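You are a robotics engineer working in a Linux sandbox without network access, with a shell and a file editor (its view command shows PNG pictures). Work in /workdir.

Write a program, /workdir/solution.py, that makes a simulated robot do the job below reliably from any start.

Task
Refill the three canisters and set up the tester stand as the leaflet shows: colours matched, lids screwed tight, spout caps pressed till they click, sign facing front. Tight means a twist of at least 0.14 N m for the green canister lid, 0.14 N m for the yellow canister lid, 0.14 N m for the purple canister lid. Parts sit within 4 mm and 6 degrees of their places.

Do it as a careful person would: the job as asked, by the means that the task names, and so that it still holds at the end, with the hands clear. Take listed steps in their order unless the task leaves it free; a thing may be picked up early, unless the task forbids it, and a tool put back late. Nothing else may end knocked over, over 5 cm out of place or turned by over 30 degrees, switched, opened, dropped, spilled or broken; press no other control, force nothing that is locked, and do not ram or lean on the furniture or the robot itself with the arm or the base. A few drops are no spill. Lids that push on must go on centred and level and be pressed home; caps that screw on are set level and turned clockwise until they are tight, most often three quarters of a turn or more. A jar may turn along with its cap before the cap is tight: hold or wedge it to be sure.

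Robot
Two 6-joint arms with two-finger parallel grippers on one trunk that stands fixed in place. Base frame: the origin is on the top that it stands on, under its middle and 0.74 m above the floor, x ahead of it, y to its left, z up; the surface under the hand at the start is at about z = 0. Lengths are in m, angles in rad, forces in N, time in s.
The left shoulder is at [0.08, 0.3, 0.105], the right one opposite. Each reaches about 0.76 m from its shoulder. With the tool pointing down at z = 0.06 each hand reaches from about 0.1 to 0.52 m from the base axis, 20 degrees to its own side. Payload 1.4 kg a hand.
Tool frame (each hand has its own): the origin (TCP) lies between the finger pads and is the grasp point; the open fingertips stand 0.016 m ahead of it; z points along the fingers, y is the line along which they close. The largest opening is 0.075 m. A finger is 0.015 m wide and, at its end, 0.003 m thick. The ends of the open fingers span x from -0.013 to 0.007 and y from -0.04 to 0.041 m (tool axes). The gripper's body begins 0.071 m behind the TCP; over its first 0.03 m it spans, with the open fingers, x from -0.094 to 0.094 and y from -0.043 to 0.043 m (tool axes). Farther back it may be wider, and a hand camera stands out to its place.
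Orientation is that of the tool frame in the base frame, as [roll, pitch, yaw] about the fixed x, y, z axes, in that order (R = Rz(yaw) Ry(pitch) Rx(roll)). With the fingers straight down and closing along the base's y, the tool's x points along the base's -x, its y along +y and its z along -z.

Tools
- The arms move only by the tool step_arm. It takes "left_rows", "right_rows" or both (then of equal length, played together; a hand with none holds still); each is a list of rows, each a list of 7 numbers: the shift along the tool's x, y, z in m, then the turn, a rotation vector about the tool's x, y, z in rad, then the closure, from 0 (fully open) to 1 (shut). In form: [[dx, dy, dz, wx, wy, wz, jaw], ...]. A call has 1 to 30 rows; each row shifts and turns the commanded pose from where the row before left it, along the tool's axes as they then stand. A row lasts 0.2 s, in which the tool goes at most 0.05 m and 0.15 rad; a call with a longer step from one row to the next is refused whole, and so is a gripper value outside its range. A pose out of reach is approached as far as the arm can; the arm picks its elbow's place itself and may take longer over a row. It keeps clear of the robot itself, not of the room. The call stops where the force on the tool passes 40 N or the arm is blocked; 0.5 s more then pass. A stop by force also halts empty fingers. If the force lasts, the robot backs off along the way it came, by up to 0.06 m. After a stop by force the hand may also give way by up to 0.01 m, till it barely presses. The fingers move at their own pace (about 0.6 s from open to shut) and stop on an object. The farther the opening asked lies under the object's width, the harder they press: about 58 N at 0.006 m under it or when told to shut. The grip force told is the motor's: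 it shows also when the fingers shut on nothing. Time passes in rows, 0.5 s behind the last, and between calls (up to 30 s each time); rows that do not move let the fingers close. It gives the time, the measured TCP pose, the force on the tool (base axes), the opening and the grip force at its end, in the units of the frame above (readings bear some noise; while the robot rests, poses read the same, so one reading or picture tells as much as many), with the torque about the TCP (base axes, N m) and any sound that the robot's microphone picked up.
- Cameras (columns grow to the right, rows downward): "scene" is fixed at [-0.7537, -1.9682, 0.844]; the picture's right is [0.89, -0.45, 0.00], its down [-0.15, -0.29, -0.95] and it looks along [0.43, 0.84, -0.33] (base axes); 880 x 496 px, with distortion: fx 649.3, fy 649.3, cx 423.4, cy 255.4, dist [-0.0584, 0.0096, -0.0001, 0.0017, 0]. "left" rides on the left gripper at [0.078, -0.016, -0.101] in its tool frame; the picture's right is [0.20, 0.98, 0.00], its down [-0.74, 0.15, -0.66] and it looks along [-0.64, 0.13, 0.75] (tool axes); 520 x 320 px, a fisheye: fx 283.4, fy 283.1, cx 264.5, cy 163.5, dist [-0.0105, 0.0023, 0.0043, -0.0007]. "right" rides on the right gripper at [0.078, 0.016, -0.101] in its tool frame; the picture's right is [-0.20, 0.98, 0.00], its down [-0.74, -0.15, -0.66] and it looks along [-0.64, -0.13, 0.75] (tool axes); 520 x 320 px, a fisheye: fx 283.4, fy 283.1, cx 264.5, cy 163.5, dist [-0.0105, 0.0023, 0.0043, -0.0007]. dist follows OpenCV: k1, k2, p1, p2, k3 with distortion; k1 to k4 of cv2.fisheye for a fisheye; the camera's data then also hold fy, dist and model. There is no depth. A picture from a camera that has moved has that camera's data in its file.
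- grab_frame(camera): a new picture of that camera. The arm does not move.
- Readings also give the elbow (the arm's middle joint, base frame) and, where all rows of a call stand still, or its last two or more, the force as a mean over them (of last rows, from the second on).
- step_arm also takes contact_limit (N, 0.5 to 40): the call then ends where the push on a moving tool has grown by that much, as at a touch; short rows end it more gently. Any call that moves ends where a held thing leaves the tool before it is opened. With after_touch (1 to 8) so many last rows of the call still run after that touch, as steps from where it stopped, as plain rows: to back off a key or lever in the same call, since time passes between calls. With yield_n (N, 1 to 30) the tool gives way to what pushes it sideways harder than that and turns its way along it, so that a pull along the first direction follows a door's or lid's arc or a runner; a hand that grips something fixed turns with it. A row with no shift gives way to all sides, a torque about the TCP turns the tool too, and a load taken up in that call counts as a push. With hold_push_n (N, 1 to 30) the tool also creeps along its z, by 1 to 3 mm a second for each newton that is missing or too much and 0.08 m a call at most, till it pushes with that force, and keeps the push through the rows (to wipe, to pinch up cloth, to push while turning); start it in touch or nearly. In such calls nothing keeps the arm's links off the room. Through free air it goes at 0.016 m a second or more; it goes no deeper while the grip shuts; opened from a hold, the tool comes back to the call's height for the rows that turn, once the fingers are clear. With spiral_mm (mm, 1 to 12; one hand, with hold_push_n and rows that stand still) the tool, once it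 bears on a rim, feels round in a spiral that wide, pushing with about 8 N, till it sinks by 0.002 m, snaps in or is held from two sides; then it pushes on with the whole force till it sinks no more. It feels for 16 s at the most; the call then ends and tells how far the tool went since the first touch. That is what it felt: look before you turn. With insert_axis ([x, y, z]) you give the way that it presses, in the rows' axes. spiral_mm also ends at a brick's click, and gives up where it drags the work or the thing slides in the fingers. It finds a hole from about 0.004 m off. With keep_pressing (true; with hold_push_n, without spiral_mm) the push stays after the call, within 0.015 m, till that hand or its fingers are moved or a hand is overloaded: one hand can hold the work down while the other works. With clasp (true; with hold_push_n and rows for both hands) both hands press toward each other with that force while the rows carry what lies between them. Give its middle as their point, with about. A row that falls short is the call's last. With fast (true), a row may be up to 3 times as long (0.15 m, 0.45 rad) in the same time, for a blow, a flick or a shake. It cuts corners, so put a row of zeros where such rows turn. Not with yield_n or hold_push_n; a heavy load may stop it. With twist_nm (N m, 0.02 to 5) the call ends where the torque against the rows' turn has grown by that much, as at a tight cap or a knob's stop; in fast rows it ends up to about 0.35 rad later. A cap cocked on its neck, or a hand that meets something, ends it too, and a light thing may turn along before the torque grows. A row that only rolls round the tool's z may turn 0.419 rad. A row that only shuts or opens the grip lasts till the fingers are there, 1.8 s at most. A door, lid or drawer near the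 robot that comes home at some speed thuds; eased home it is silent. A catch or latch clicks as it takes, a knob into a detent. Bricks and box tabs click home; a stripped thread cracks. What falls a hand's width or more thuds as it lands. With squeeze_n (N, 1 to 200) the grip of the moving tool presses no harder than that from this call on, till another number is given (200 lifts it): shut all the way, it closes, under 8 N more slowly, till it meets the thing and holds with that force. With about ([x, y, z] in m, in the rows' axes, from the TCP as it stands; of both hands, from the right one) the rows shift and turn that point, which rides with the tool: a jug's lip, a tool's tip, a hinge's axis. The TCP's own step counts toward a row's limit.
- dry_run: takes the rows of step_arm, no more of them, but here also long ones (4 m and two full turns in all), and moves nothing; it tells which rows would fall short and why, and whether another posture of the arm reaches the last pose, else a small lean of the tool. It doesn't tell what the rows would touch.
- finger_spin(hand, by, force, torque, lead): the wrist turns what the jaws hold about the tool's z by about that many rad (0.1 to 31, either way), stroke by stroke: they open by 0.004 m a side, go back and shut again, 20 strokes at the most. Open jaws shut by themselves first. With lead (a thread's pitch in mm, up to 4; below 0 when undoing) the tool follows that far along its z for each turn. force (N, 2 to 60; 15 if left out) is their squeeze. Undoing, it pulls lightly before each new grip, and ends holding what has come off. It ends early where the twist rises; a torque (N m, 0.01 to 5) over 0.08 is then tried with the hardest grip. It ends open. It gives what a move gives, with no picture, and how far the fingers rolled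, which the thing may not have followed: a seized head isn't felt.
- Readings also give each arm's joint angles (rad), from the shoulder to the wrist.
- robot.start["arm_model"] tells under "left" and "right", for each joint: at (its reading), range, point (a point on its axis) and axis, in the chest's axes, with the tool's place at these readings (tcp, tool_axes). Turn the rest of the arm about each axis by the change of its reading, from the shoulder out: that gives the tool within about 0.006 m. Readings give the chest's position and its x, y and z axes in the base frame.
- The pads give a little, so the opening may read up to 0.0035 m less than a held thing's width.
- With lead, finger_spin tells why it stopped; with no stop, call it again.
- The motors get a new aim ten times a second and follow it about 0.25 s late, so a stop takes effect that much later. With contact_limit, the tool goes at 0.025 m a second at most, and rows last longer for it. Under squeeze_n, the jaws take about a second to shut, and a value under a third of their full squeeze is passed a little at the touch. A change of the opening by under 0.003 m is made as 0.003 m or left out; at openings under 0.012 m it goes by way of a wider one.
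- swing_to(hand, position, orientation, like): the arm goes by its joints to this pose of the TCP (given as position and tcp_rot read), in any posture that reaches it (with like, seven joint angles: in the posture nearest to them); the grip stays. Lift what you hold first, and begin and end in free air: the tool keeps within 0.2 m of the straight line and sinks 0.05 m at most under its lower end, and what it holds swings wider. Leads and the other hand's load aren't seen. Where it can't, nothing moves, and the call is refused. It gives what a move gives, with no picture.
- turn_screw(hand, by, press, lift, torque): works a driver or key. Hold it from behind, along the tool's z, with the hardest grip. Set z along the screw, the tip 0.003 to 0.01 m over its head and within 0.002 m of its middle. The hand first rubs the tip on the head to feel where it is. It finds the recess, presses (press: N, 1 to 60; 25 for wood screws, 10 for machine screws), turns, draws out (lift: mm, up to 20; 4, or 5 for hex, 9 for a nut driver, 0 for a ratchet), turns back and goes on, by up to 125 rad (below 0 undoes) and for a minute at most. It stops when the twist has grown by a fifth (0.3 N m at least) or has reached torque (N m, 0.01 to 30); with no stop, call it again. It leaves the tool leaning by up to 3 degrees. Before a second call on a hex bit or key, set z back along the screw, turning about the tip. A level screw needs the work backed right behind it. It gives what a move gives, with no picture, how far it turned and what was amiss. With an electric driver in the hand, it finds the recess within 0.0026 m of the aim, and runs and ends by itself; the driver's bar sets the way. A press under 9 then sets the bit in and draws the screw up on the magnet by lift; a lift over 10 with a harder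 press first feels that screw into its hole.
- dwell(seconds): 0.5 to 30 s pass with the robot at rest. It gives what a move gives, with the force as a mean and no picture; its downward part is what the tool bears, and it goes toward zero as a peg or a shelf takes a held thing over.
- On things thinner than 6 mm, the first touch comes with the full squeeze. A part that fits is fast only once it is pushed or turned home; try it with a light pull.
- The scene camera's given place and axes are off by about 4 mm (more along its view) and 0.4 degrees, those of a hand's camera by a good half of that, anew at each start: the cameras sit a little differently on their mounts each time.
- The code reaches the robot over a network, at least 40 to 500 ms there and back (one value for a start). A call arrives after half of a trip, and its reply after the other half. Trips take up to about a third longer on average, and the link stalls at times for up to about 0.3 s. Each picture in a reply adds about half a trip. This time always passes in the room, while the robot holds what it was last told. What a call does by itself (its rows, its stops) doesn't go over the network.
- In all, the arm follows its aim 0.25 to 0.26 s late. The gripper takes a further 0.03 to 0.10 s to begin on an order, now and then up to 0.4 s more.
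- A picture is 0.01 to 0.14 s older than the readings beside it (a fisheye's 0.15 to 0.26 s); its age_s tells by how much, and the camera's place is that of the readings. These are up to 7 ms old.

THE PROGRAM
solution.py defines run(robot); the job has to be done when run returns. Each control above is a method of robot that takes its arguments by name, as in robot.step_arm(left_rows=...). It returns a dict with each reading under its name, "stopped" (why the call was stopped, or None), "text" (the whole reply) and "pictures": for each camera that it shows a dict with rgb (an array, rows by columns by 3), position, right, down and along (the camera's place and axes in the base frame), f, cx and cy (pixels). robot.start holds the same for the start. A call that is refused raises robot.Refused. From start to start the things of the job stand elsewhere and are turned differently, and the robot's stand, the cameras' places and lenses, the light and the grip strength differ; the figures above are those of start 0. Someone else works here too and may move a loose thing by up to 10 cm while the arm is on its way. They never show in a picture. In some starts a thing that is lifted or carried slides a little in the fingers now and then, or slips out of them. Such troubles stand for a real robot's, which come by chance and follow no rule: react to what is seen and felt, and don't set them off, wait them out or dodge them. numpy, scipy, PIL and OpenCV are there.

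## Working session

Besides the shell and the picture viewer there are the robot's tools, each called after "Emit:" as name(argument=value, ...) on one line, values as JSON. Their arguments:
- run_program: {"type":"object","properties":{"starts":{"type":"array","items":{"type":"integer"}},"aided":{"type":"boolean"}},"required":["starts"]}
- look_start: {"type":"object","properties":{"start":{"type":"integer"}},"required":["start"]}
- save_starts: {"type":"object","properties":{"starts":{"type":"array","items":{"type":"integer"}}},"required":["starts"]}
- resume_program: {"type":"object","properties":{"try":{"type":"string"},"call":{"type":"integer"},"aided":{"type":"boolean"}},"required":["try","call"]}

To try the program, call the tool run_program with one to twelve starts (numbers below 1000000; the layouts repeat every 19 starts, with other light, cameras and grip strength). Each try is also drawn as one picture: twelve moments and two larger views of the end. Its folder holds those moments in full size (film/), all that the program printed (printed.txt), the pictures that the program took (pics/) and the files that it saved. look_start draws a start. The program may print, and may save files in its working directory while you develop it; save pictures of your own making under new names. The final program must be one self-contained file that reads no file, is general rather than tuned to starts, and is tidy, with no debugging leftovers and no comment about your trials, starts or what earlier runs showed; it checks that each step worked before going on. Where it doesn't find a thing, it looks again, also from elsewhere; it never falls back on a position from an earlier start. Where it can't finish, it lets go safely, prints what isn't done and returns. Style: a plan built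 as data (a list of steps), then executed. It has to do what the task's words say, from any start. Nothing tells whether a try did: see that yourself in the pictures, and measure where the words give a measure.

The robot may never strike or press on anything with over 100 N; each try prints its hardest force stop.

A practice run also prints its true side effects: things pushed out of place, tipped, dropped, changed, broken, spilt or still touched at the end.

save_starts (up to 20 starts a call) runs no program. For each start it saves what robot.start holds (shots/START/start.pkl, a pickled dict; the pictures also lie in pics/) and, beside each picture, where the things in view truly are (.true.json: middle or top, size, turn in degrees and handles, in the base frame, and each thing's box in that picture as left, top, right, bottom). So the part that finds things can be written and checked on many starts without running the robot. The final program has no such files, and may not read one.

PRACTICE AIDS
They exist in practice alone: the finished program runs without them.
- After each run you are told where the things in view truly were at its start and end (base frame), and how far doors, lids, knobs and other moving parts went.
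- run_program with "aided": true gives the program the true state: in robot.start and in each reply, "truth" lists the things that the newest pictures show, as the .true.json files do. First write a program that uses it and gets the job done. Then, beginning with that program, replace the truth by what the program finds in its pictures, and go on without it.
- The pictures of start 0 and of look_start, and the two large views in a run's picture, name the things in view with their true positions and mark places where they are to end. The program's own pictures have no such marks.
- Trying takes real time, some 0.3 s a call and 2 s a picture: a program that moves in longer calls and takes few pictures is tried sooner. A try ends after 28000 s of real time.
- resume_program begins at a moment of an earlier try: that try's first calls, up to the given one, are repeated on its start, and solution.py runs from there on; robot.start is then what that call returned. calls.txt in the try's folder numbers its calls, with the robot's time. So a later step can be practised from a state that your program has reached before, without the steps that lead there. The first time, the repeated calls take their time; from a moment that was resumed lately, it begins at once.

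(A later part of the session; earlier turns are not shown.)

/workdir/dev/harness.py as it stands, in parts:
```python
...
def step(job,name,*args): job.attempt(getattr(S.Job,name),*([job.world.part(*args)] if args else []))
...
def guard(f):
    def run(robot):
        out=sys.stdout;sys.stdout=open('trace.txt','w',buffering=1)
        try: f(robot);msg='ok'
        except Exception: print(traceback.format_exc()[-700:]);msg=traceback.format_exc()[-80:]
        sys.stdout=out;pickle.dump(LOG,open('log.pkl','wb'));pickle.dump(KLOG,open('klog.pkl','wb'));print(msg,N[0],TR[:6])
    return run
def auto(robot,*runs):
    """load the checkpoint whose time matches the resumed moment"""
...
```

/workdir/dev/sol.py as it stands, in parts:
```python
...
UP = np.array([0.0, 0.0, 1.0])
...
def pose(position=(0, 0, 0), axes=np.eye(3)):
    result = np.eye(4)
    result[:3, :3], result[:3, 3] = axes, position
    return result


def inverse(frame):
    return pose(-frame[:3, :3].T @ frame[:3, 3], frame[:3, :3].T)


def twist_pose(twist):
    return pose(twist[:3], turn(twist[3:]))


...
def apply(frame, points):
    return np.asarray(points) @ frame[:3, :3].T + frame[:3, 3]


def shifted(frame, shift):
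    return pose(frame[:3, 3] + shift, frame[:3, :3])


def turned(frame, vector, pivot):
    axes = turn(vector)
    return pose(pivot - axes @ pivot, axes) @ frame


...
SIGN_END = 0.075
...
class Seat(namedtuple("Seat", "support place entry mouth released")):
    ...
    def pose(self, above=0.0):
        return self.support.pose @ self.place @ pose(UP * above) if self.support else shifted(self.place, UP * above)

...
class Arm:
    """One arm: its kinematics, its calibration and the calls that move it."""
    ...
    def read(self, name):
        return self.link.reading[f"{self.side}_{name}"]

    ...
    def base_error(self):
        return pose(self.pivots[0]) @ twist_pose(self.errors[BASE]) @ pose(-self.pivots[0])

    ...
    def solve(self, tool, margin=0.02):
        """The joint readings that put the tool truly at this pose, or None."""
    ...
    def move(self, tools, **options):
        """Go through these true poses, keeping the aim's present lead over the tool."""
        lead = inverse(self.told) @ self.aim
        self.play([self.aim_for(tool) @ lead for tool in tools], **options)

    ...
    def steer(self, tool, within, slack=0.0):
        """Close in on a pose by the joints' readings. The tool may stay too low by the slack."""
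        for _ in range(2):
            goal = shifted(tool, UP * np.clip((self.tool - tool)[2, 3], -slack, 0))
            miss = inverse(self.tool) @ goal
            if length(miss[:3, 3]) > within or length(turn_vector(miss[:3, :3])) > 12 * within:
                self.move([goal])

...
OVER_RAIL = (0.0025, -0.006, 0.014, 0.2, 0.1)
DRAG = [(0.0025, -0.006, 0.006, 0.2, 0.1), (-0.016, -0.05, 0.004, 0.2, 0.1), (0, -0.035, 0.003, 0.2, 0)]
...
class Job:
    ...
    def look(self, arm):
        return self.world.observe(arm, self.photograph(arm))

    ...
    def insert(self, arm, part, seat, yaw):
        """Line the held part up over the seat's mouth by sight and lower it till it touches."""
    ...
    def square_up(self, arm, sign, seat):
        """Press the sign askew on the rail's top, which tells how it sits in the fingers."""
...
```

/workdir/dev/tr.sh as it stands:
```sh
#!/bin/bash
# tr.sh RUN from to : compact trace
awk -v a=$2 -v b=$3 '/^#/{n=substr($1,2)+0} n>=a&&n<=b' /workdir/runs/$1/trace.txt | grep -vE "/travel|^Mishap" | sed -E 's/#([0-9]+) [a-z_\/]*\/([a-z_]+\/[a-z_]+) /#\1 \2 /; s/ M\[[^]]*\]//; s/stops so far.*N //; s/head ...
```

```bash
cd /workdir && ls runs/044_start41/ck*; grep -n "^==" runs/044_start41/trace.txt | tail -4; cat > solution.py <<'E'
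import sys;sys.path.insert(0,'/workdir/dev')
from harness import *
def f(robot):
    job=auto(robot,'044_start41')
    _p=S.Arm.press
    def press(self,tools,force):
        if len(tools)==10:
            for t in tools:
                _p(self,[t],force)
                s=job.world.sign;R=S.inverse(s.seat.pose())@s.pose
                R2=S.inverse(s.seat.pose())@t@s.place
                print('    corner',(S.apply(R,[0,-.075,0])*1e3).round(1),'aim',(S.apply(R2,[0,-.075,0])*1e3).round(1),'tilt',np.degrees(R[:2,2]).round(1),'dj',((self.joints-self.solve(self.base_error()@self.aim@S.twist_pose(self.errors[S.TOOL]),-1))*1e3).round(0))
        else:
            _p(self,tools,force)
    S.Arm.press=press
    S.TRIES=2
    step(job,'place','sign')
run=guard(f)
E
```

```text
runs/044_start41/ck0000.pkl
runs/044_start41/ck0037.pkl
runs/044_start41/ck0059.pkl
runs/044_start41/ck0078.pkl
runs/044_start41/ck0101.pkl
runs/044_start41/ck0122.pkl
runs/044_start41/ck0142.pkl
runs/044_start41/ck0161.pkl
runs/044_start41/ck0205.pkl
runs/044_start41/ck0264.pkl
runs/044_start41/ck0284.pkl
runs/044_start41/ck0342.pkl
runs/044_start41/ck0384.pkl
runs/044_start41/ck0446.pkl
runs/044_start41/ck0468.pkl
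runs/044_start41/ck0477.pkl
runs/044_start41/ck0497.pkl
runs/044_start41/ck0509.pkl
runs/044_start41/ck0527.pkl
runs/044_start41/ck0538.pkl
runs/044_start41/ck0701.pkl
runs/044_start41/ck0702.pkl
546:== press ['purple cap'] after call 527 t=849
558:== place ['sign'] after call 538 t=865
725:== straighten ['sign'] after call 701 t=1050
726:== stand_back [] after call 701 t=1050
```

Emit:
resume_program(try="044_start41", call=538, aided=true)

```text
start 41: the program ran to its end; ended at 919 s after 49 calls; force stops 0; side effects: none; picture: runs/045_start41/film.png
truly, at the start (base frame, m): green wipes canister middle [0.452, 0.226, 0.05], turned -97.0 degrees; green banded wipes roll middle [0.199, -0.396, 0.051], turned -108.0 degrees; yellow wipes canister middle [0.418, 0.368, 0.05], turned -47.0 degrees; yellow banded wipes roll middle [0.432, -0.244, 0.051], turned -25.0 degrees; purple wipes canister middle [0.399, 0.128, 0.05], turned -7.0 degrees; purple banded wipes roll middle [0.13, -0.084, 0.051], turned 84.0 degrees; tester sign middle [0.207, 0.022, 0.028], turned -82.0 degrees; green canister lid middle [0.198, 0.336, 0.012], turned 50.0 degrees; green spout cap middle [0.236, -0.262, 0.007], turned 9.0 degrees; yellow canister lid middle [0.211, 0.166, 0.012], turned -68.0 degrees; yellow spout cap middle [0.362, -0.281, 0.007], turned -58.0 degrees; purple canister lid middle [0.367, 0.27, 0.012], turned -103.0 degrees; purple spout cap middle [0.386, -0.388, 0.007], turned -34.0 degrees; tester stand leaflet middle [0.595, -0.143, 0.133], turned -84.0 degrees; slotted block middle [0.207, 0.022, 0.008], turned -82.0 degrees; black end cap middle [0.315, -0.625, 0.009], turned -98.0 degrees
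truly, at the end (base frame, m): green wipes canister middle [0.336, 0.024, 0.056], turned 14.0 degrees; yellow wipes canister middle [0.336, -0.07, 0.056], turned 60.0 degrees; purple wipes canister middle [0.337, -0.165, 0.056], turned 55.0 degrees; tester sign middle [0.268, -0.07, 0.029], turned -90.0 degrees; green canister lid middle [0.336, 0.024, 0.104], turned -110.0 degrees; yellow canister lid middle [0.336, -0.07, 0.104], turned 84.0 degrees; yellow spout cap middle [0.336, -0.07, 0.117], turned -43.0 degrees; purple canister lid middle [0.337, -0.165, 0.104], turned -42.0 degrees; purple spout cap middle [0.337, -0.165, 0.117], turned -63.0 degrees; slotted block middle [0.206, 0.022, 0.008], turned -81.0 degrees; tester stand leaflet middle [0.595, -0.143, 0.133], turned -84.0 degrees
ok 587 []
```

```bash
cd /workdir/dev && ./tr.sh 045_start41 545 702 200
```

```text
#545 rise/move 1 r p[194.7 17.1 79.5] F[ 1. 1. -1.] g2.1/35.0 
#546 look r d0.6/0.15 [ sta glid rsig] held[-1.2 -0.2 6.7] true[0.206, 0.02, 0.053] tilt1
#548 square_up/press 1 r p[258.5 -71.7 82.5] F[2. 3. 0.] g2.1/34.6 
#549 look r d0.5/0.15 [ sta ylid rsig] seat[-1.6 -0.8 27.4] tilt[0.5 1.2] held[-1.2 -0.3 6.5] true[0.267, -0.07, 0.056] tilt1
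#550 steer/move 1 r p[258.3 -72.1 74.9] F[1. 2. 1.] g2.1/34.8 
#551 steer/move 1 r p[258.9 -71.9 76.8] F[ 2. 3. -0.] g2.1/35.0 
#552 square_up/move 1 r p[259.3 -71.9 65.2] F[2. 4. 5.] g2.1/34.9 
#553 square_up/press 1 r p[257.9 -71.  63.8] F[ 0. -1. 7.] g2.1/35.2 
#554 square_up/press 1 r p[258.7 -72.2 64.3] F[-1. -1. 1.] g2.1/35.1 
#555 square_up/press 1 r p[257.3 -74.4 70.6] F[-2. -0. -2.] g2.1/34.4 
#556 slot_in/press 2 r p[255.9 -76.5 91.5] F[2. 1. 0.] g2.1/35.1 
#557 look r d0.7/0.22 [ sta ylid plid rsig] seat[ 0.6 4.2 38. ] tilt[-4.9 -9.7] held[-1.2 -0.3 6.1] true[0.268, -0.069, 0.067] tilt11
#558 steer/move 1 r p[255.6 -77.3 87.5] F[0. 3. 1.] g2.1/35.0 
#559 look r d0.5/0.16 [ sta ylid plid rsig] seat[ 0.8 3.5 33.8] tilt[ -6.1 -10.8] held[-1.2 -0.3 6. ] true[0.268, -0.07, 0.062] tilt13
#560 steer/move 1 r p[255.6 -77.8 82.6] F[1. 1. 0.] g2.1/34.7 
#561 slot_in/move 1 r p[256.1 -77.4 78.5] F[1. 3. 4.] g2.1/34.6 
#562 follow/press 1 r p[254. -79.4 72.2] F[-0. 0. 1.] g2.1/34.9 
    corner [ -0.4 -71.9   4.5] aim [  2.5 -69.    6. ] tilt [ -5.2 -10.9] dj [ -9. -10.  13. -14. -27. -40.]
#563 follow/press 1 r p[252.1 -74.8 67.5] F[-0. -3. -1.] g2.1/35.4 
    corner [ -1.1 -68.4   1.1] aim [ -2.1 -58.    5.5] tilt [-5.7 -9.9] dj [-18. -12.  33. -23. -12. -62.]
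#564 follow/press 1 r p[250.8 -65.6 67.1] F[ 1. -3. -1.] g2.1/35.3 
    corner [ -1.8 -59.8   1.4] aim [ -6.8 -47.    5. ] tilt [-6.3 -9.3] dj [-21.  -8.  29. -21.   2. -67.]
#565 follow/press 1 r p[249.9 -55.8 67.2] F[ 1. -5. -0.] g2.1/35.5 
    corner [ -1.8 -50.4   2. ] aim [-11.4 -36.    4.5] tilt [-7.2 -8.9] dj [-24.  -8.  29. -24.  18. -71.]
#566 follow/press 1 r p[249. -44.6 67.6] F[ 2. -4. -1.] g2.1/35.6 
    corner [ -2.  -39.4   2.8] aim [-16. -25.   4.] tilt [-8.  -8.7] dj [-26.  -5.  22. -24.  30. -75.]
#567 follow/press 1 r p[249. -44.6 67.6] F[ 2. -2. 0.] g2.1/35.2 
    corner [ -2.  -39.4   2.8] aim [-16. -25.   4.] tilt [-8.  -8.7] dj [-26.  -5.  22. -24.  30. -75.]
#568 follow/press 1 r p[250.6 -43.1 67.5] F[-1. -3. -2.] g2.1/35.2 
    corner [ -2.  -37.3   1.8] aim [-12.  -28.8   3.7] tilt [-6.4 -9.3] dj [-12.  -3.  18. -29.  23. -58.]
#569 follow/press 1 r p[253.7 -43.6 67.5] F[-1. -2. -2.] g2.1/34.8 
    corner [ -1.  -36.6   0.3] aim [ -8.  -32.5   3.5] tilt [ -4.6 -10.4] dj [ -9.  -9.  24. -41.   7. -47.]
#570 follow/press 1 r p[256.6 -44.5 68. ] F[-2. -2. -0.] g2.1/35.2 
    corner [ -0.  -37.1   0.2] aim [ -4.  -36.3   3.2] tilt [ -2.4 -10.8] dj [ -6.  -5.  16. -34.  -9. -44.]
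#571 follow/press 1 r p[259.4 -46.6 68.7] F[-3. -1. -0.] g2.1/35.1 
    corner [  0.4 -38.5   0.3] aim [ -0. -40.   3.] tilt [ -0.3 -11.4] dj [ -4.  -8.  15. -31. -24. -36.]
#572 follow/press 1 r p[258.9 -47.1 68.7] F[-2. 0. 0.] g2.1/35.1 
    corner [ -0.1 -39.2   0.4] aim [ -0. -40.   3.] tilt [ -0.2 -11.3] dj [ -4.  -8.  15. -28. -24. -36.]
#573 follow/press 1 r p[259.4 -56.2 67.7] F[2. 4. 2.] g2.1/35.4 
    corner [ -0.3 -48.2  -0.7] aim [ -0.  -53.3   2.7] tilt [  0.3 -11.4] dj [ -1.   9.  -2. -24. -32. -31.]
#574 follow/press 1 r p[259.1 -71.5 65.9] F[2. 4. 1.] g2.1/35.9 
    corner [ -0.7 -63.9  -2.1] aim [ -0.  -66.5   2.5] tilt [  0.4 -11. ] dj [ -2.  10.   4. -24. -28. -34.]
#575 follow/press 1 r p[260. -81.9 66.1] F[1. 4. 1.] g2.1/35.6 
    corner [  0.3 -73.8  -2.4] aim [  0.  -79.8   2.2] tilt [  0.4 -11.4] dj [ -0.  15.  -2. -28. -33. -32.]
#576 follow/press 1 r p[260.2 -85.5 68.4] F[2. 6. 4.] g2.1/34.6 
    corner [  1.2 -74.8  -2.6] aim [ -0. -93.   2.] tilt [  0.5 -13.7] dj [  7.  11.  -6. -50. -62. -31.]
#577 follow/press 1 r p[260.2 -85.5 68.4] F[0. 5. 3.] g2.1/35.2 
    corner [  1.2 -74.8  -2.6] aim [ -0. -93.   2.] tilt [  0.5 -13.7] dj [  7.  11.  -6. -50. -62. -31.]
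#578 follow/press 1 r p[259.1 -84.8 67.5] F[-1. -0. -0.] g2.1/34.9 
    corner [  0.2 -74.8  -2.9] aim [ -0.  -91.5   1.5] tilt [  0.4 -13.1] dj [ -3. -11.  12. -57. -73. -40.]
#579 follow/press 1 r p[259.5 -83.  66.2] F[-2. 0. 0.] g2.1/35.3 
    corner [  0.6 -74.8  -2.5] aim [ -0. -90.   1.] tilt [  0.2 -11.5] dj [ -6. -15.  12. -52. -69. -41.]
#580 follow/press 1 r p[259. -81.9 63.9] F[-1. -1. 1.] g2.1/34.8 
    corner [ -0.1 -75.5  -2.9] aim [  0.  -88.5   0.5] tilt [ 0.3 -9.9] dj [ -9. -20.  16. -49. -68. -44.]
#581 follow/press 1 r p[259.1 -79.4 61.8] F[-3. -2. 2.] g2.1/34.7 
    corner [  0.3 -74.9  -2.8] aim [ -0. -87.  -0.] tilt [ 0.2 -8. ] dj [ -8. -19.  14. -43. -62. -47.]
#582 follow/press 5 r p[259.1 -72.4 53.3] F[-1. -4. 4.] g2.1/35.2 
#583 slot_in/press 1 r p[258.7 -71.9 54.7] F[-2. -4. 1.] g2.1/35.7 
#584 look r d1.3/0.33 [ sta ylid rsig] seat[ 0.8 -0.4 -0.1] tilt[ 0.2 -0.3] held[-1.2 -0.3 5.9] true[0.27, -0.07, 0.029] tilt1
#585 let_go/set_gap 1 r p[259.8 -72.5 52.9] F[-1. -2. 0.] g17.0/0.0 
#586 rise/move 1 r p[257.7 -74.9 79.1] F[-1. -2. -2.] g17.0/0.1 
#587 look r d0.6/0.07 [ sta ylid plid rsig] seat[-0.3 -0.  0.1] tilt[-4.4 0. ] true[0.268, -0.07, 0.029] tilt6
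```

```bash
cd /workdir && for s in 49 52 53 54; do grep -H "^== place \['sign" runs/044_start$s/trace.txt; done; cat > dev/exp_drag.py <<'E'
import sys;sys.path.insert(0,'/workdir/dev')
from harness import *
from sol import *
RES=[]
def slot_in(self,arm,sign,seat):
    end = np.sign(arm.tool[1, 0])
    corner = np.array([0, end * SIGN_END, 0])
    def tool(across, along, height, tip, roll):
        tipped = turned(np.eye(4), [-end * tip, -roll, 0], corner)
        return seat.pose() @ pose([across, end * along, height]) @ tipped @ inverse(sign.place)
    def at(point): return apply(inverse(seat.pose()) @ sign.pose, point)
    for rep in range(3):
      for n,F in VARS:
        over=(ACROSS[rep],)+OVER_RAIL[1:];drag=[(ACROSS[rep],)+DRAG[0][1:]]+DRAG[1:]
        self.square_up(arm, sign, seat)
        arm.press([shifted(tool(*over), UP * 0.012)], 0)
        for above in (0.005, 0):
            self.look(arm)
            arm.steer(shifted(tool(*over), UP * above), 0.0012)
        arm.move([shifted(tool(*drag[0]), -UP * 0.003)])
        c0=at(corner)
        arm.press([tool(*r) for r in np.linspace(drag[0],drag[1],n)]+[tool(*r) for r in np.linspace(drag[1],drag[2],5)],F)
        c=at(corner);ok=abs(c[0])<.0045 and c[2]<.007
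        print('RES',n,F,'land',(c0*1e3).round(1),'end',(c*1e3).round(1),ok,'held',(apply(sign.place,UP*.043)*1e3).round(1));RES.append((n,F,int(ok)))
        arm.press([shifted(arm.tool, UP * 0.02)], 0)
    raise RuntimeError(str(RES))
VARS=[(5,2.5),(15,2.5),(5,4.5),(15,4.5)];ACROSS=[.005,.004,.0055]
S.Job.slot_in=slot_in
def f(robot):
    job=auto(robot,*[f'044_start{s}' for s in (41,49,52,53,54)])
    step(job,'place','sign')
run=guard(f)
E
cp dev/exp_drag.py solution.py
```

```text
runs/044_start49/trace.txt:== place ['sign'] after call 524 t=765
runs/044_start52/trace.txt:== place ['sign'] after call 517 t=892
runs/044_start53/trace.txt:== place ['sign'] after call 532 t=901
runs/044_start54/trace.txt:== place ['sign'] after call 507 t=773
```

Emit:
resume_program(try="044_start41", call=538, aided=true)

```text
start 41: the program ran to its end; ended at 1114 s after 214 calls; force stops 0; side effects: testers sign is still touched; picture: runs/046_start41/film.png
truly, at the start (base frame, m): green wipes canister middle [0.452, 0.226, 0.05], turned -97.0 degrees; green banded wipes roll middle [0.199, -0.396, 0.051], turned -108.0 degrees; yellow wipes canister middle [0.418, 0.368, 0.05], turned -47.0 degrees; yellow banded wipes roll middle [0.432, -0.244, 0.051], turned -25.0 degrees; purple wipes canister middle [0.399, 0.128, 0.05], turned -7.0 degrees; purple banded wipes roll middle [0.13, -0.084, 0.051], turned 84.0 degrees; tester sign middle [0.207, 0.022, 0.028], turned -82.0 degrees; green canister lid middle [0.198, 0.336, 0.012], turned 50.0 degrees; green spout cap middle [0.236, -0.262, 0.007], turned 9.0 degrees; yellow canister lid middle [0.211, 0.166, 0.012], turned -68.0 degrees; yellow spout cap middle [0.362, -0.281, 0.007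], turned -58.0 degrees; purple canister lid middle [0.367, 0.27, 0.012], turned -103.0 degrees; purple spout cap middle [0.386, -0.388, 0.007], turned -34.0 degrees; tester stand leaflet middle [0.595, -0.143, 0.133], turned -84.0 degrees; slotted block middle [0.207, 0.022, 0.008], turned -82.0 degrees; black end cap middle [0.315, -0.625, 0.009], turned -98.0 degrees
truly, at the end (base frame, m): green wipes canister middle [0.336, 0.024, 0.056], turned 14.0 degrees; yellow wipes canister middle [0.335, -0.07, 0.056], turned 61.0 degrees; purple wipes canister middle [0.337, -0.165, 0.056], turned 55.0 degrees; tester sign middle [0.261, -0.055, 0.044], turned -90.0 degrees; green canister lid middle [0.336, 0.024, 0.104], turned -110.0 degrees; green spout cap middle [0.336, 0.024, 0.117], turned -170.0 degrees; yellow canister lid middle [0.335, -0.07, 0.104], turned 84.0 degrees; yellow spout cap middle [0.335, -0.07, 0.117], turned -43.0 degrees; purple canister lid middle [0.337, -0.165, 0.104], turned -42.0 degrees; purple spout cap middle [0.337, -0.165, 0.117], turned -63.0 degrees; slotted block middle [0.205, 0.022, 0.008], turned -81.0 degrees; tester stand leaflet middle [0.595, -0.143, 0.133], turned -84.0 degrees
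5, 4.5, 0), (15, 4.5, 0), (5, 2.5, 1), (15, 2.5, 0), (5, 4.5, 0), (15, 4.5, 0)]
 752 []
```

```bash
cd /workdir && grep -E "^RES|TROUBLE" runs/046_start41/trace.txt
```

```text
RES 5 2.5 land [  5.4 -67.2   8.6] end [ -6.7 -45.7  -1.9] False held [-0.6 -0.2  6. ]
RES 15 2.5 land [  5.  -67.6   9.1] end [ -6.8 -46.1  -2.8] False held [-0.7 -0.3  6.2]
RES 5 4.5 land [  5.  -68.4   8.9] end [ -7.4 -48.4  -6. ] False held [-0.9 -0.1  2.5]
RES 15 4.5 land [  7.4 -66.7   8.1] end [  7.4 -41.6  -0.6] False held [-0.7 -0.1  5.2]
RES 5 2.5 land [  3.6 -67.8   9.2] end [ -7.3 -46.8  -3.1] False held [-0.8 -0.1  4.9]
RES 15 2.5 land [  3.9 -67.7   6.7] end [ -6.5 -46.5  -3. ] False held [-0.7 -0.1  5.5]
RES 5 4.5 land [  3.3 -69.3   6.5] end [ -7.2 -48.5  -6.2] False held [-0.7 -0.1  6. ]
RES 15 4.5 land [  4.5 -67.    6.2] end [ -7.2 -49.8  -7.3] False held [-0.7 -0.2  6.3]
RES 5 2.5 land [  6.8 -66.3   6.8] end [  0.1 -45.2  -2.8] True held [-1.2  0.   2.3]
RES 15 2.5 land [  6.2 -67.6   8.6] end [ -7.1 -47.5  -3.3] False held [-1.   0.   3.8]
RES 5 4.5 land [  5.7 -68.3   9.5] end [-12.8 -51.3  -6.3] False held [-1.6  0.3 -0.9]
RES 15 4.5 land [  5.6 -68.5   9.9] end [ -7.2 -50.6  -6.4] False held [-1.1  0.3  3.1]
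```

```bash
cd /workdir && python - <<'E'
s=open('dev/exp_drag.py').read()
s=s.replace("for n,F in VARS:","for n,F,roll in VARS:")
s=s.replace("over=(ACROSS[rep],)+OVER_RAIL[1:];drag=[(ACROSS[rep],)+DRAG[0][1:]]+DRAG[1:]","over=(ACROSS[rep],)+OVER_RAIL[1:4]+(roll,);drag=[(ACROSS[rep],)+DRAG[0][1:4]+(roll,),DRAG[1][:4]+(roll,),DRAG[2]]")
s=s.replace("print('RES',n,F,","print('RES',n,F,roll,").replace("RES.append((n,F,int(ok)))","RES.append(int(ok))")
s=s.replace("VARS=[(5,2.5),(15,2.5),(5,4.5),(15,4.5)];ACROSS=[.005,.004,.0055]","VARS=[(5,2.5,.2),(10,2.5,.2),(5,2.5,.32),(10,2.5,.32)];ACROSS=[.0045,.004,.005]")
open('dev/exp_drag.py','w').write(s)
E
cp dev/exp_drag.py solution.py
```

```text
(no output)
```

Emit:
resume_program(try="044_start41", call=538, aided=true)

```text
start 41: the program ran to its end; ended at 1110 s after 215 calls; force stops 0; side effects: testers sign is still touched; picture: runs/047_start41/film.png
truly, at the start (base frame, m): green wipes canister middle [0.452, 0.226, 0.05], turned -97.0 degrees; green banded wipes roll middle [0.199, -0.396, 0.051], turned -108.0 degrees; yellow wipes canister middle [0.418, 0.368, 0.05], turned -47.0 degrees; yellow banded wipes roll middle [0.432, -0.244, 0.051], turned -25.0 degrees; purple wipes canister middle [0.399, 0.128, 0.05], turned -7.0 degrees; purple banded wipes roll middle [0.13, -0.084, 0.051], turned 84.0 degrees; tester sign middle [0.207, 0.022, 0.028], turned -82.0 degrees; green canister lid middle [0.198, 0.336, 0.012], turned 50.0 degrees; green spout cap middle [0.236, -0.262, 0.007], turned 9.0 degrees; yellow canister lid middle [0.211, 0.166, 0.012], turned -68.0 degrees; yellow spout cap middle [0.362, -0.281, 0.007], turned -58.0 degrees; purple canister lid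 middle [0.367, 0.27, 0.012], turned -103.0 degrees; purple spout cap middle [0.386, -0.388, 0.007], turned -34.0 degrees; tester stand leaflet middle [0.595, -0.143, 0.133], turned -84.0 degrees; slotted block middle [0.207, 0.022, 0.008], turned -82.0 degrees; black end cap middle [0.315, -0.625, 0.009], turned -98.0 degrees
truly, at the end (base frame, m): green wipes canister middle [0.336, 0.024, 0.056], turned 14.0 degrees; yellow wipes canister middle [0.335, -0.07, 0.056], turned 61.0 degrees; purple wipes canister middle [0.337, -0.165, 0.056], turned 55.0 degrees; tester sign middle [0.266, -0.049, 0.05], turned -89.0 degrees; green canister lid middle [0.336, 0.024, 0.104], turned -110.0 degrees; green spout cap middle [0.336, 0.024, 0.117], turned -170.0 degrees; yellow canister lid middle [0.335, -0.07, 0.104], turned 84.0 degrees; yellow spout cap middle [0.335, -0.07, 0.117], turned -43.0 degrees; purple canister lid middle [0.337, -0.165, 0.104], turned -42.0 degrees; purple spout cap middle [0.337, -0.165, 0.117], turned -63.0 degrees; slotted block middle [0.205, 0.022, 0.008], turned -82.0 degrees; tester stand leaflet middle [0.595, -0.143, 0.133], turned -84.0 degrees
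raise RuntimeError(str(RES))
RuntimeError: [0, 0, 0, 0, 0, 1, 0, 1, 0, 0, 0, 1]
 753 []
```

```bash
cd /workdir && grep -E "^RES|TROUBLE" runs/047_start41/trace.txt
```

```text
RES 5 2.5 0.2 land [  5.8 -67.4   8.4] end [ -6.7 -46.   -1.9] False held [-0.7 -0.2  6.1]
RES 10 2.5 0.2 land [  4.8 -68.3  10.2] end [ -6.5 -44.6  -1.7] False held [-0.8  0.2  0.6]
RES 5 2.5 0.32 land [  5.8 -66.7  10.6] end [-11.6 -43.9  -2.1] False held [-0.9  0.6 -4.1]
RES 10 2.5 0.32 land [  7.2 -65.6   9.5] end [ -6.8 -43.5  -1.9] False held [-0.9  0.7 -4.5]
RES 5 2.5 0.2 land [  4.3 -68.4   9.6] end [ -7.4 -43.7  -0.9] False held [-0.9  0.7 -4.3]
RES 10 2.5 0.2 land [  5.2 -67.8  11.4] end [ -0.3 -42.4   2. ] True held [-1.   0.8 -5.9]
RES 5 2.5 0.32 land [  4.1 -68.4   8.9] end [-11.8 -45.2  -1.9] False held [-0.9  0.7  3.4]
RES 10 2.5 0.32 land [  5.1 -67.2   9.4] end [  0.4 -42.9  -1.5] True held [-0.9  0.6  4.3]
RES 5 2.5 0.2 land [  4.9 -68.3   8.2] end [ -7.3 -44.   -2.6] False held [-0.9  0.5  4.3]
RES 10 2.5 0.2 land [  7.  -67.7   7.7] end [  8.  -39.5  -0.7] False held [-0.9  0.5  4. ]
RES 5 2.5 0.32 land [  4.9 -68.5   9.1] end [-11.4 -44.4  -3.1] False held [-0.9  0.4  4.3]
RES 10 2.5 0.32 land [  6.  -68.3   8.9] end [ -0.9 -43.7  -2. ] True held [-0.9  0.4  4. ]
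```

```bash
cd /workdir && python - <<'E'
s=open('dev/exp_drag.py').read()
s=s.replace("""        arm.press([tool(*r) for r in np.linspace(drag[0],drag[1],n)]+[tool(*r) for r in np.linspace(drag[1],drag[2],5)],F)
""","""        print('RES land',(c0*1e3).round(1))
        for r in np.linspace(drag[0],drag[1],n):
            arm.press([tool(*r)],F);R=inverse(seat.pose())@sign.pose
            print('RES    corner',(at(corner)*1e3).round(1),'aim',(r[:3]*1e3).round(1),'tilt',np.degrees(R[:2,2]).round(1),'F',np.round(arm.read('contact_force'),1),'dj',((arm.joints-arm.solve(arm.base_error()@arm.aim@twist_pose(arm.errors[TOOL]),-1))*1e3).round(0))
        arm.press([tool(*r) for r in np.linspace(drag[1],drag[2],5)],F)
""")
s=s.replace("VARS=[(5,2.5,.2),(10,2.5,.2),(5,2.5,.32),(10,2.5,.32)]","VARS=[(14,2.5,.1),(14,2.5,.25)]").replace("range(3)","range(2)")
open('dev/exp_drag2.py','w').write(s)
E
cp dev/exp_drag2.py solution.py
```

```text
(no output)
```

Emit:
resume_program(try="044_start41", call=538, aided=true)

```text
start 41: the program ran to its end; ended at 1002 s after 130 calls; force stops 0; side effects: testers sign is still touched; picture: runs/048_start41/film.png
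truly, at the start (base frame, m): green wipes canister middle [0.452, 0.226, 0.05], turned -97.0 degrees; green banded wipes roll middle [0.199, -0.396, 0.051], turned -108.0 degrees; yellow wipes canister middle [0.418, 0.368, 0.05], turned -47.0 degrees; yellow banded wipes roll middle [0.432, -0.244, 0.051], turned -25.0 degrees; purple wipes canister middle [0.399, 0.128, 0.05], turned -7.0 degrees; purple banded wipes roll middle [0.13, -0.084, 0.051], turned 84.0 degrees; tester sign middle [0.207, 0.022, 0.028], turned -82.0 degrees; green canister lid middle [0.198, 0.336, 0.012], turned 50.0 degrees; green spout cap middle [0.236, -0.262, 0.007], turned 9.0 degrees; yellow canister lid middle [0.211, 0.166, 0.012], turned -68.0 degrees; yellow spout cap middle [0.362, -0.281, 0.007], turned -58.0 degrees; purple canister lid middle [0.367, 0.27, 0.012], turned -103.0 degrees; purple spout cap middle [0.386, -0.388, 0.007], turned -34.0 degrees; tester stand leaflet middle [0.595, -0.143, 0.133], turned -84.0 degrees; slotted block middle [0.207, 0.022, 0.008], turned -82.0 degrees; black end cap middle [0.315, -0.625, 0.009], turned -98.0 degrees
truly, at the end (base frame, m): green wipes canister middle [0.336, 0.024, 0.056], turned 14.0 degrees; yellow wipes canister middle [0.335, -0.07, 0.056], turned 61.0 degrees; purple wipes canister middle [0.337, -0.165, 0.056], turned 55.0 degrees; tester sign middle [0.261, -0.05, 0.052], turned -91.0 degrees; green canister lid middle [0.336, 0.024, 0.104], turned -110.0 degrees; green spout cap middle [0.336, 0.024, 0.117], turned -170.0 degrees; yellow canister lid middle [0.335, -0.07, 0.104], turned 84.0 degrees; yellow spout cap middle [0.335, -0.07, 0.117], turned -43.0 degrees; purple canister lid middle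 [0.337, -0.165, 0.104], turned -42.0 degrees; purple spout cap middle [0.337, -0.165, 0.117], turned -63.0 degrees; slotted block middle [0.205, 0.022, 0.008], turned -81.0 degrees; tester stand leaflet middle [0.595, -0.143, 0.133], turned -84.0 degrees
line 30, in slot_in
    raise RuntimeError(str(RES))
RuntimeError: [0, 0, 0, 0]
 668 []
```

```bash
cd /workdir && grep -E "^RES|TROUBLE" runs/048_start41/trace.txt
```

```text
RES land [  4.8 -67.1   8. ]
RES    corner [  4.1 -67.2   7.8] aim [ 4.5 -6.   6. ] tilt [ -5.9 -11.9] F [-2.  -0.3  3.5] dj [ -8. -18.   6. -22. -29. -36.]
RES    corner [  3.6 -65.9   7.9] aim [ 2.9 -9.4  5.8] tilt [ -6.  -11.8] F [-1.4 -1.7  3. ] dj [-12. -21.  10. -21. -27. -44.]
RES    corner [  2.4 -65.2   7. ] aim [  1.3 -12.8   5.7] tilt [ -6.  -11.2] F [-1.5 -2.9  2.2] dj [-11. -20.  15. -19. -19. -51.]
RES    corner [  2.4 -65.1   6.8] aim [ -0.2 -16.2   5.5] tilt [ -6.2 -10.5] F [-1.  -1.7  1.9] dj [-15. -16.  14. -15. -11. -55.]
RES    corner [  2.  -63.8   6.8] aim [ -1.8 -19.5   5.4] tilt [ -6.4 -10.1] F [-1.3 -3.2  1.1] dj [-15. -17.  16. -13.  -3. -60.]
RES    corner [  1.3 -64.7   6.4] aim [ -3.4 -22.9   5.2] tilt [-6.6 -9.2] F [-1.8 -3.7  0.5] dj [-17. -13.  17.  -6.   8. -64.]
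RES    corner [ -1.4 -61.8   5.4] aim [ -5.  -26.3   5.1] tilt [-6.3 -9.1] F [ 0.  -4.7 -1. ] dj [-17. -12.  20.  -6.   6. -62.]
RES    corner [ -1.7 -60.    5.1] aim [ -6.5 -29.7   4.9] tilt [-6.5 -8.8] F [-0.7 -3.9  0.3] dj [-19. -10.  20.  -4.  10. -65.]
RES    corner [ -2.  -56.2   5.2] aim [ -8.1 -33.1   4.8] tilt [-6.6 -8.7] F [-0.4 -2.9 -0.1] dj [-19.  -8.  17.  -4.  13. -68.]
RES    corner [ -2.6 -53.5   5.7] aim [ -9.7 -36.5   4.6] tilt [-6.8 -8.6] F [ 0.6 -1.8 -0.4] dj [-20.  -8.  15.  -2.  16. -69.]
RES    corner [ -3.2 -51.1   5.5] aim [-11.3 -39.8   4.5] tilt [-6.9 -8.5] F [ 0.2 -4.4  0.8] dj [-23.  -8.  16.  -2.  18. -70.]
RES    corner [ -6.6 -48.4   5.8] aim [-12.8 -43.2   4.3] tilt [-6.7 -8.5] F [-0.6 -4.  -0.2] dj [-21. -12.  18.   2.  16. -68.]
RES    corner [-19.4 -40.9  -0. ] aim [-14.4 -46.6   4.2] tilt [-4.4 -9.1] F [-0.1 -0.8 -0.1] dj [-15.  -3.  23.   2. -24. -49.]
RES    corner [-20.8 -36.7   0.5] aim [-16. -50.   4.] tilt [-4.4 -9.3] F [-1.3 -3.4 -1.4] dj [-14.  -6.  22.   2. -26. -51.]
RES 14 2.5 0.1 land [  4.8 -67.1   8. ] end [ -7.  -46.   -1.4] False held [-0.8 -0.2  5.4]
RES land [  5.4 -67.7   9.6]
RES    corner [  4.9 -68.6   9.2] aim [ 4.5 -6.   6. ] tilt [-14.6 -11.6] F [1.3 2.4 5.2] dj [-12. -21.   4. -22. -17. -39.]
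RES    corner [  3.7 -68.    8.9] aim [ 2.9 -9.4  5.8] tilt [-14.5 -11.4] F [-1.5 -1.6  4.4] dj [-16. -26.  10. -20. -17. -48.]
RES    corner [  3.6 -67.4   8.1] aim [  1.3 -12.8   5.7] tilt [-14.7 -10.9] F [-0.2 -2.1  3. ] dj [-17. -24.  15. -20. -10. -57.]
RES    corner [  3.8 -66.4   8.5] aim [ -0.2 -16.2   5.5] tilt [-14.8 -10.4] F [ 0.  -1.8  0.5] dj [-21. -22.  13. -15.  -4. -64.]
RES    corner [  2.8 -66.2   8.2] aim [ -1.8 -19.5   5.4] tilt [-14.9  -9.8] F [ 0.6 -2.7  1.8] dj [-23. -21.  16. -10.   3. -67.]
RES    corner [  1.1 -65.4   7.6] aim [ -3.4 -22.9   5.2] tilt [-14.8  -9.2] F [ 0.3 -3.1  0.7] dj [-25. -17.  16.  -5.   7. -68.]
RES    corner [ -1.2 -62.    4.8] aim [ -5.  -26.3   5.1] tilt [-14.5  -9.1] F [ 1.3 -2.9 -0.7] dj [-25. -11.  20.  -9.   2. -69.]
RES    corner [ -1.2 -59.8   5. ] aim [ -6.5 -29.7   4.9] tilt [-14.8  -8.9] F [ 2.1 -2.4  1.7] dj [-27. -12.  21. -10.   7. -72.]
RES    corner [ -1.5 -57.4   5.1] aim [ -8.1 -33.1   4.8] tilt [-14.9  -8.8] F [ 1.4 -3.1 -0.1] dj [-30. -13.  22. -10.   9. -75.]
RES    corner [ -1.6 -54.5   5.6] aim [ -9.7 -36.5   4.6] tilt [-15.2  -8.8] F [ 1.8 -3.3  2.1] dj [-31. -14.  23. -11.  13. -77.]
RES    corner [ -2.3 -51.9   6.4] aim [-11.3 -39.8   4.5] tilt [-15.3  -8.5] F [ 1.4 -3.8  1.1] dj [-31. -12.  18.  -5.  18. -80.]
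RES    corner [ -2.7 -49.    7.4] aim [-12.8 -43.2   4.3] tilt [-15.8  -8.4] F [ 1.8 -3.4 -0.1] dj [-29. -15.  20.  -6.  26. -80.]
RES    corner [-13.  -42.    4.2] aim [-14.4 -46.6   4.2] tilt [-14.   -9.2] F [-1.1 -2.  -0.4] dj [-25. -15.  19.  -0.  -7. -62.]
RES    corner [-21.4 -37.3  -0.5] aim [-16. -50.   4.] tilt [-12.7  -9.3] F [-1.6 -4.1 -1.3] dj [-21.  -8.  24.  -1. -28. -47.]
RES 14 2.5 0.25 land [  5.4 -67.7   9.6] end [ -6.8 -45.7  -2. ] False held [-0.9  0.1  1.4]
RES land [  4.  -66.9   9. ]
RES    corner [  4.4 -67.3   8.6] aim [ 4. -6.  6.] tilt [ -6.1 -12.1] F [-1.2  0.7  3.6] dj [ -9. -24.   8. -24. -28. -39.]
RES    corner [  3.2 -65.9   8.2] aim [ 2.5 -9.4  5.8] tilt [ -6.  -11.9] F [-2.  -1.6  2.9] dj [-13. -25.  11. -21. -29. -47.]
RES    corner [  2.8 -65.8   7.9] aim [  0.9 -12.8   5.7] tilt [ -6.  -11.3] F [-1.1 -1.9  1.4] dj [-17. -23.  12. -16. -22. -53.]
RES    corner [  2.  -65.3   7.6] aim [ -0.6 -16.2   5.5] tilt [ -6.1 -10.8] F [-0.8 -1.7  2.1] dj [-18. -22.  14. -12. -16. -59.]
RES    corner [  1.8 -64.8   7.2] aim [ -2.2 -19.5   5.4] tilt [ -6.3 -10.1] F [-0.8 -2.2  1.6] dj [-20. -19.  15.  -9.  -6. -62.]
RES    corner [ -2.  -62.1   6.2] aim [ -3.7 -22.9   5.2] tilt [ -6.1 -10.1] F [ 1.  -2.6  0.4] dj [-18. -20.  20.  -9.  -8. -56.]
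RES    corner [ -2.6 -61.3   5.5] aim [ -5.2 -26.3   5.1] tilt [-5.9 -9.5] F [-1.  -3.3  2.3] dj [-22. -16.  20.  -3.  -5. -64.]
RES    corner [ -2.7 -59.6   6.1] aim [ -6.8 -29.7   4.9] tilt [-6.2 -9.4] F [ 0.3 -3.9  0.4] dj [-25. -20.  22.  -3.  -1. -66.]
RES    corner [ -2.9 -56.3   6.6] aim [ -8.3 -33.1   4.8] tilt [-6.4 -9.2] F [ 0.4 -2.4  0.9] dj [-25. -17.  18.  -1.   3. -69.]
RES    corner [ -5.1 -54.3   6.5] aim [ -9.8 -36.5   4.6] tilt [-6.4 -9.1] F [ 0.1 -3.2  2.1] dj [-26. -19.  20.   2.   4. -66.]
RES    corner [-13.7 -47.1   3. ] aim [-11.4 -39.8   4.5] tilt [-5.3 -9.5] F [1.3 0.6 0.5] dj [-15. -15.  25.  -2. -14. -50.]
RES    corner [-17.4 -44.7   0.4] aim [-12.9 -43.2   4.3] tilt [-4.8 -9.4] F [ 0.1 -2.  -0.6] dj [-16. -13.  32.  -5. -21. -49.]
RES    corner [-19.4 -41.9  -0.7] aim [-14.5 -46.6   4.2] tilt [-4.6 -9.4] F [-0.8 -1.9  0.2] dj [-17. -14.  36.  -7. -24. -50.]
RES    corner [-20.7 -37.5  -0. ] aim [-16. -50.   4.] tilt [-4.6 -9.6] F [-1.  -2.8 -1. ] dj [-16. -14.  32.  -6. -26. -50.]
RES 14 2.5 0.1 land [  4.  -66.9   9. ] end [ -7.5 -46.5  -1.8] False held [-1.1  0.4 -3.4]
RES land [  4.7 -66.5   8.2]
RES    corner [  4.7 -67.2   8.3] aim [ 4. -6.  6.] tilt [-14.4 -11.8] F [-1.2 -0.3  3.2] dj [-11. -17.   4. -26. -22. -41.]
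RES    corner [  4.2 -66.9   8.1] aim [ 2.5 -9.4  5.8] tilt [-14.5 -11.4] F [-0.7 -0.8  2.7] dj [-15. -19.   9. -24. -18. -49.]
RES    corner [  3.7 -66.3   7.9] aim [  0.9 -12.8   5.7] tilt [-14.6 -10.8] F [-0.5 -2.2  0.5] dj [-16. -16.   9. -19. -10. -55.]
RES    corner [  3.1 -65.8   7.6] aim [ -0.6 -16.2   5.5] tilt [-14.8 -10.3] F [-0.1 -3.4  1.9] dj [-18. -17.  13. -17.  -4. -61.]
RES    corner [  3.2 -66.    7.5] aim [ -2.2 -19.5   5.4] tilt [-15.   -9.7] F [ 0.3 -2.8  3. ] dj [-22. -16.  17. -15.   4. -67.]
RES    corner [  2.  -65.    7.9] aim [ -3.7 -22.9   5.2] tilt [-15.1  -9.2] F [ 0.6 -3.2  1.3] dj [-22. -15.  17.  -8.  11. -69.]
RES    corner [ -1.4 -62.5   4.3] aim [ -5.2 -26.3   5.1] tilt [-14.6  -8.9] F [ 1.8 -2.3 -0.1] dj [-24.  -7.  20. -10.   5. -63.]
RES    corner [ -1.5 -59.1   4.4] aim [ -6.8 -29.7   4.9] tilt [-14.8  -8.8] F [ 0.6 -3.  -1.5] dj [-24.  -6.  19. -11.   9. -68.]
RES    corner [ -1.6 -55.3   5.3] aim [ -8.3 -33.1   4.8] tilt [-15.  -9.] F [ 0.9 -2.7  0.4] dj [-26.  -8.  18. -12.   9. -71.]
RES    corner [ -2.2 -52.4   5.4] aim [ -9.8 -36.5   4.6] tilt [-15.1  -8.9] F [ 1.9 -1.   0.2] dj [-27.  -9.  19. -12.  11. -73.]
RES    corner [ -2.5 -50.9   5.7] aim [-11.4 -39.8   4.5] tilt [-15.5  -8.7] F [ 1.4 -3.  -0.6] dj [-28. -13.  24. -13.  17. -78.]
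RES    corner [ -2.4 -46.    6.9] aim [-12.9 -43.2   4.3] tilt [-15.8  -8.9] F [ 2.3 -3.1  0.1] dj [-28. -12.  18. -14.  22. -76.]
RES    corner [ -4.3 -43.6   7.4] aim [-14.5 -46.6   4.2] tilt [-15.9  -8.8] F [ 0.7 -4.4  0.3] dj [-26. -16.  20. -11.  24. -76.]
RES    corner [-17.2 -36.3   1.5] aim [-16. -50.   4.] tilt [-13.6  -9.7] F [-0.6 -2.1 -0.7] dj [-22. -13.  25.  -9. -19. -55.]
RES 14 2.5 0.25 land [  4.7 -66.5   8.2] end [ -7.3 -46.9  -2. ] False held [-0.9  0.3  5. ]
```

```bash
cd /workdir && python - <<'E'
s=open('dev/exp_drag.py').read()
s=s.replace("for n,F,roll in VARS:","for n,F,roll,ox,oz in VARS:")
s=s.replace("DRAG[1][:4]+(roll,),DRAG[2]]","(ox,-.05,oz,.2,roll),(0,-.035,.002,.2,0)]")
s=s.replace("print('RES',n,F,roll,","print('RES',n,F,roll,ox,oz,")
s=s.replace("VARS=[(5,2.5,.2),(10,2.5,.2),(5,2.5,.32),(10,2.5,.32)]","VARS=[(8,2.5,.1,-.014,-.003),(8,2.5,.1,-.01,.002),(8,2.5,.2,-.014,-.003),(8,2.5,.2,-.01,.002),(8,2.5,.15,-.011,-.004)]")
s=s.replace("        print('RES'","        h0=apply(sign.place,UP*.043)\n        print('RES'")
open('dev/exp_drag.py','w').write(s)
E
cp dev/exp_drag.py solution.py; cat solution.py | tail -22
```

```text
    for rep in range(3):
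      for n,F,roll,ox,oz in VARS:
        over=(ACROSS[rep],)+OVER_RAIL[1:4]+(roll,);drag=[(ACROSS[rep],)+DRAG[0][1:4]+(roll,),(ox,-.05,oz,.2,roll),(0,-.035,.002,.2,0)]
        self.square_up(arm, sign, seat)
        arm.press([shifted(tool(*over), UP * 0.012)], 0)
        for above in (0.005, 0):
            self.look(arm)
            arm.steer(shifted(tool(*over), UP * above), 0.0012)
        arm.move([shifted(tool(*drag[0]), -UP * 0.003)])
        c0=at(corner)
        arm.press([tool(*r) for r in np.linspace(drag[0],drag[1],n)]+[tool(*r) for r in np.linspace(drag[1],drag[2],5)],F)
        c=at(corner);ok=abs(c[0])<.0045 and c[2]<.007
        h0=apply(sign.place,UP*.043)
        print('RES',n,F,roll,ox,oz,'land',(c0*1e3).round(1),'end',(c*1e3).round(1),ok,'held',(apply(sign.place,UP*.043)*1e3).round(1));RES.append(int(ok))
        arm.press([shifted(arm.tool, UP * 0.02)], 0)
    raise RuntimeError(str(RES))
VARS=[(8,2.5,.1,-.014,-.003),(8,2.5,.1,-.01,.002),(8,2.5,.2,-.014,-.003),(8,2.5,.2,-.01,.002),(8,2.5,.15,-.011,-.004)];ACROSS=[.0045,.004,.005]
S.Job.slot_in=slot_in
def f(robot):
    job=auto(robot,*[f'044_start{s}' for s in (41,49,52,53,54)])
    step(job,'place','sign')
run=guard(f)
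```

Emit:
resume_program(try="044_start41", call=538, aided=true)

```text
start 41: the program ran to its end; ended at 1159 s after 260 calls; force stops 0; side effects: testers sign is still touched; picture: runs/049_start41/film.png
truly, at the start (base frame, m): green wipes canister middle [0.452, 0.226, 0.05], turned -97.0 degrees; green banded wipes roll middle [0.199, -0.396, 0.051], turned -108.0 degrees; yellow wipes canister middle [0.418, 0.368, 0.05], turned -47.0 degrees; yellow banded wipes roll middle [0.432, -0.244, 0.051], turned -25.0 degrees; purple wipes canister middle [0.399, 0.128, 0.05], turned -7.0 degrees; purple banded wipes roll middle [0.13, -0.084, 0.051], turned 84.0 degrees; tester sign middle [0.207, 0.022, 0.028], turned -82.0 degrees; green canister lid middle [0.198, 0.336, 0.012], turned 50.0 degrees; green spout cap middle [0.236, -0.262, 0.007], turned 9.0 degrees; yellow canister lid middle [0.211, 0.166, 0.012], turned -68.0 degrees; yellow spout cap middle [0.362, -0.281, 0.007], turned -58.0 degrees; purple canister lid middle [0.367, 0.27, 0.012], turned -103.0 degrees; purple spout cap middle [0.386, -0.388, 0.007], turned -34.0 degrees; tester stand leaflet middle [0.595, -0.143, 0.133], turned -84.0 degrees; slotted block middle [0.207, 0.022, 0.008], turned -82.0 degrees; black end cap middle [0.315, -0.625, 0.009], turned -98.0 degrees
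truly, at the end (base frame, m): green wipes canister middle [0.336, 0.024, 0.056], turned 14.0 degrees; yellow wipes canister middle [0.335, -0.07, 0.056], turned 61.0 degrees; purple wipes canister middle [0.337, -0.165, 0.056], turned 55.0 degrees; tester sign middle [0.269, -0.048, 0.054], turned -89.0 degrees; green canister lid middle [0.336, 0.024, 0.104], turned -110.0 degrees; green spout cap middle [0.336, 0.024, 0.117], turned -170.0 degrees; yellow canister lid middle [0.335, -0.07, 0.104], turned 84.0 degrees; yellow spout cap middle [0.335, -0.07, 0.117], turned -43.0 degrees; purple canister lid middle [0.337, -0.165, 0.104], turned -42.0 degrees; purple spout cap middle [0.337, -0.165, 0.117], turned -63.0 degrees; slotted block middle [0.205, 0.022, 0.008], turned -81.0 degrees; tester stand leaflet middle [0.595, -0.143, 0.133], turned -84.0 degrees
timeError(str(RES))
RuntimeError: [1, 0, 1, 1, 1, 1, 1, 1, 1, 1, 1, 1, 1, 1, 1]
 798 []
```

```bash
cd /workdir && d=$(ls -d runs/* | tail -1); echo $d; grep -E "^RES|TROUBLE" $d/trace.txt
```

```text
runs/049_start41
RES 8 2.5 0.1 -0.014 -0.003 land [  5.5 -67.6   9.2] end [  0.2 -46.8  -0.1] True held [-2.  -0.3  6.4]
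RES 8 2.5 0.1 -0.01 0.002 land [  6.7 -66.8   7.5] end [  7.2 -43.   -2.3] False held [-2.1 -0.1  2.9]
RES 8 2.5 0.2 -0.014 -0.003 land [  5.4 -67.2   9.2] end [ -0.6 -42.2  -1.1] True held [-2.3  0.2 -1.7]
RES 8 2.5 0.2 -0.01 0.002 land [  4.5 -69.3   9.8] end [  0.1 -44.   -4.9] True held [-2.1  0.2  4.8]
RES 8 2.5 0.15 -0.011 -0.004 land [  4.8 -69.2   8.8] end [ -0.9 -44.9  -0.3] True held [-2.4  0.5 -1. ]
RES 8 2.5 0.1 -0.014 -0.003 land [  3.9 -68.5   9.1] end [  0.3 -43.7  -3.4] True held [-2.   0.4  4.7]
RES 8 2.5 0.1 -0.01 0.002 land [  4.5 -68.    7.5] end [ -0.1 -42.7  -3.7] True held [-2.1  0.3  4.3]
RES 8 2.5 0.2 -0.014 -0.003 land [  5.2 -67.6   8.1] end [  0.7 -44.1  -3.9] True held [-2.   0.3  5.3]
RES 8 2.5 0.2 -0.01 0.002 land [  4.4 -69.    8.7] end [  0.6 -42.6  -2.8] True held [-2.4  0.5  0.2]
RES 8 2.5 0.15 -0.011 -0.004 land [  5.4 -67.    9.1] end [ -0.4 -44.7  -4.2] True held [-2.1  0.4  3.9]
RES 8 2.5 0.1 -0.014 -0.003 land [  5.2 -68.4   9.2] end [  0.  -45.   -3.9] True held [-2.2  0.4  3.8]
RES 8 2.5 0.1 -0.01 0.002 land [  5.  -67.6   8.7] end [  0.2 -39.3  -1.1] True held [-2.6  0.9 -4.2]
RES 8 2.5 0.2 -0.014 -0.003 land [  5.9 -68.1   9.1] end [ -0.1 -45.5  -4.8] True held [-2.2  0.8  2.4]
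RES 8 2.5 0.2 -0.01 0.002 land [  6.2 -67.2   7.7] end [  0.3 -43.5  -3.4] True held [-2.1  0.7  4. ]
RES 8 2.5 0.15 -0.011 -0.004 land [  4.8 -70.5   6.4] end [ -1.  -43.8  -4.3] True held [-2.1  0.7  4. ]
```

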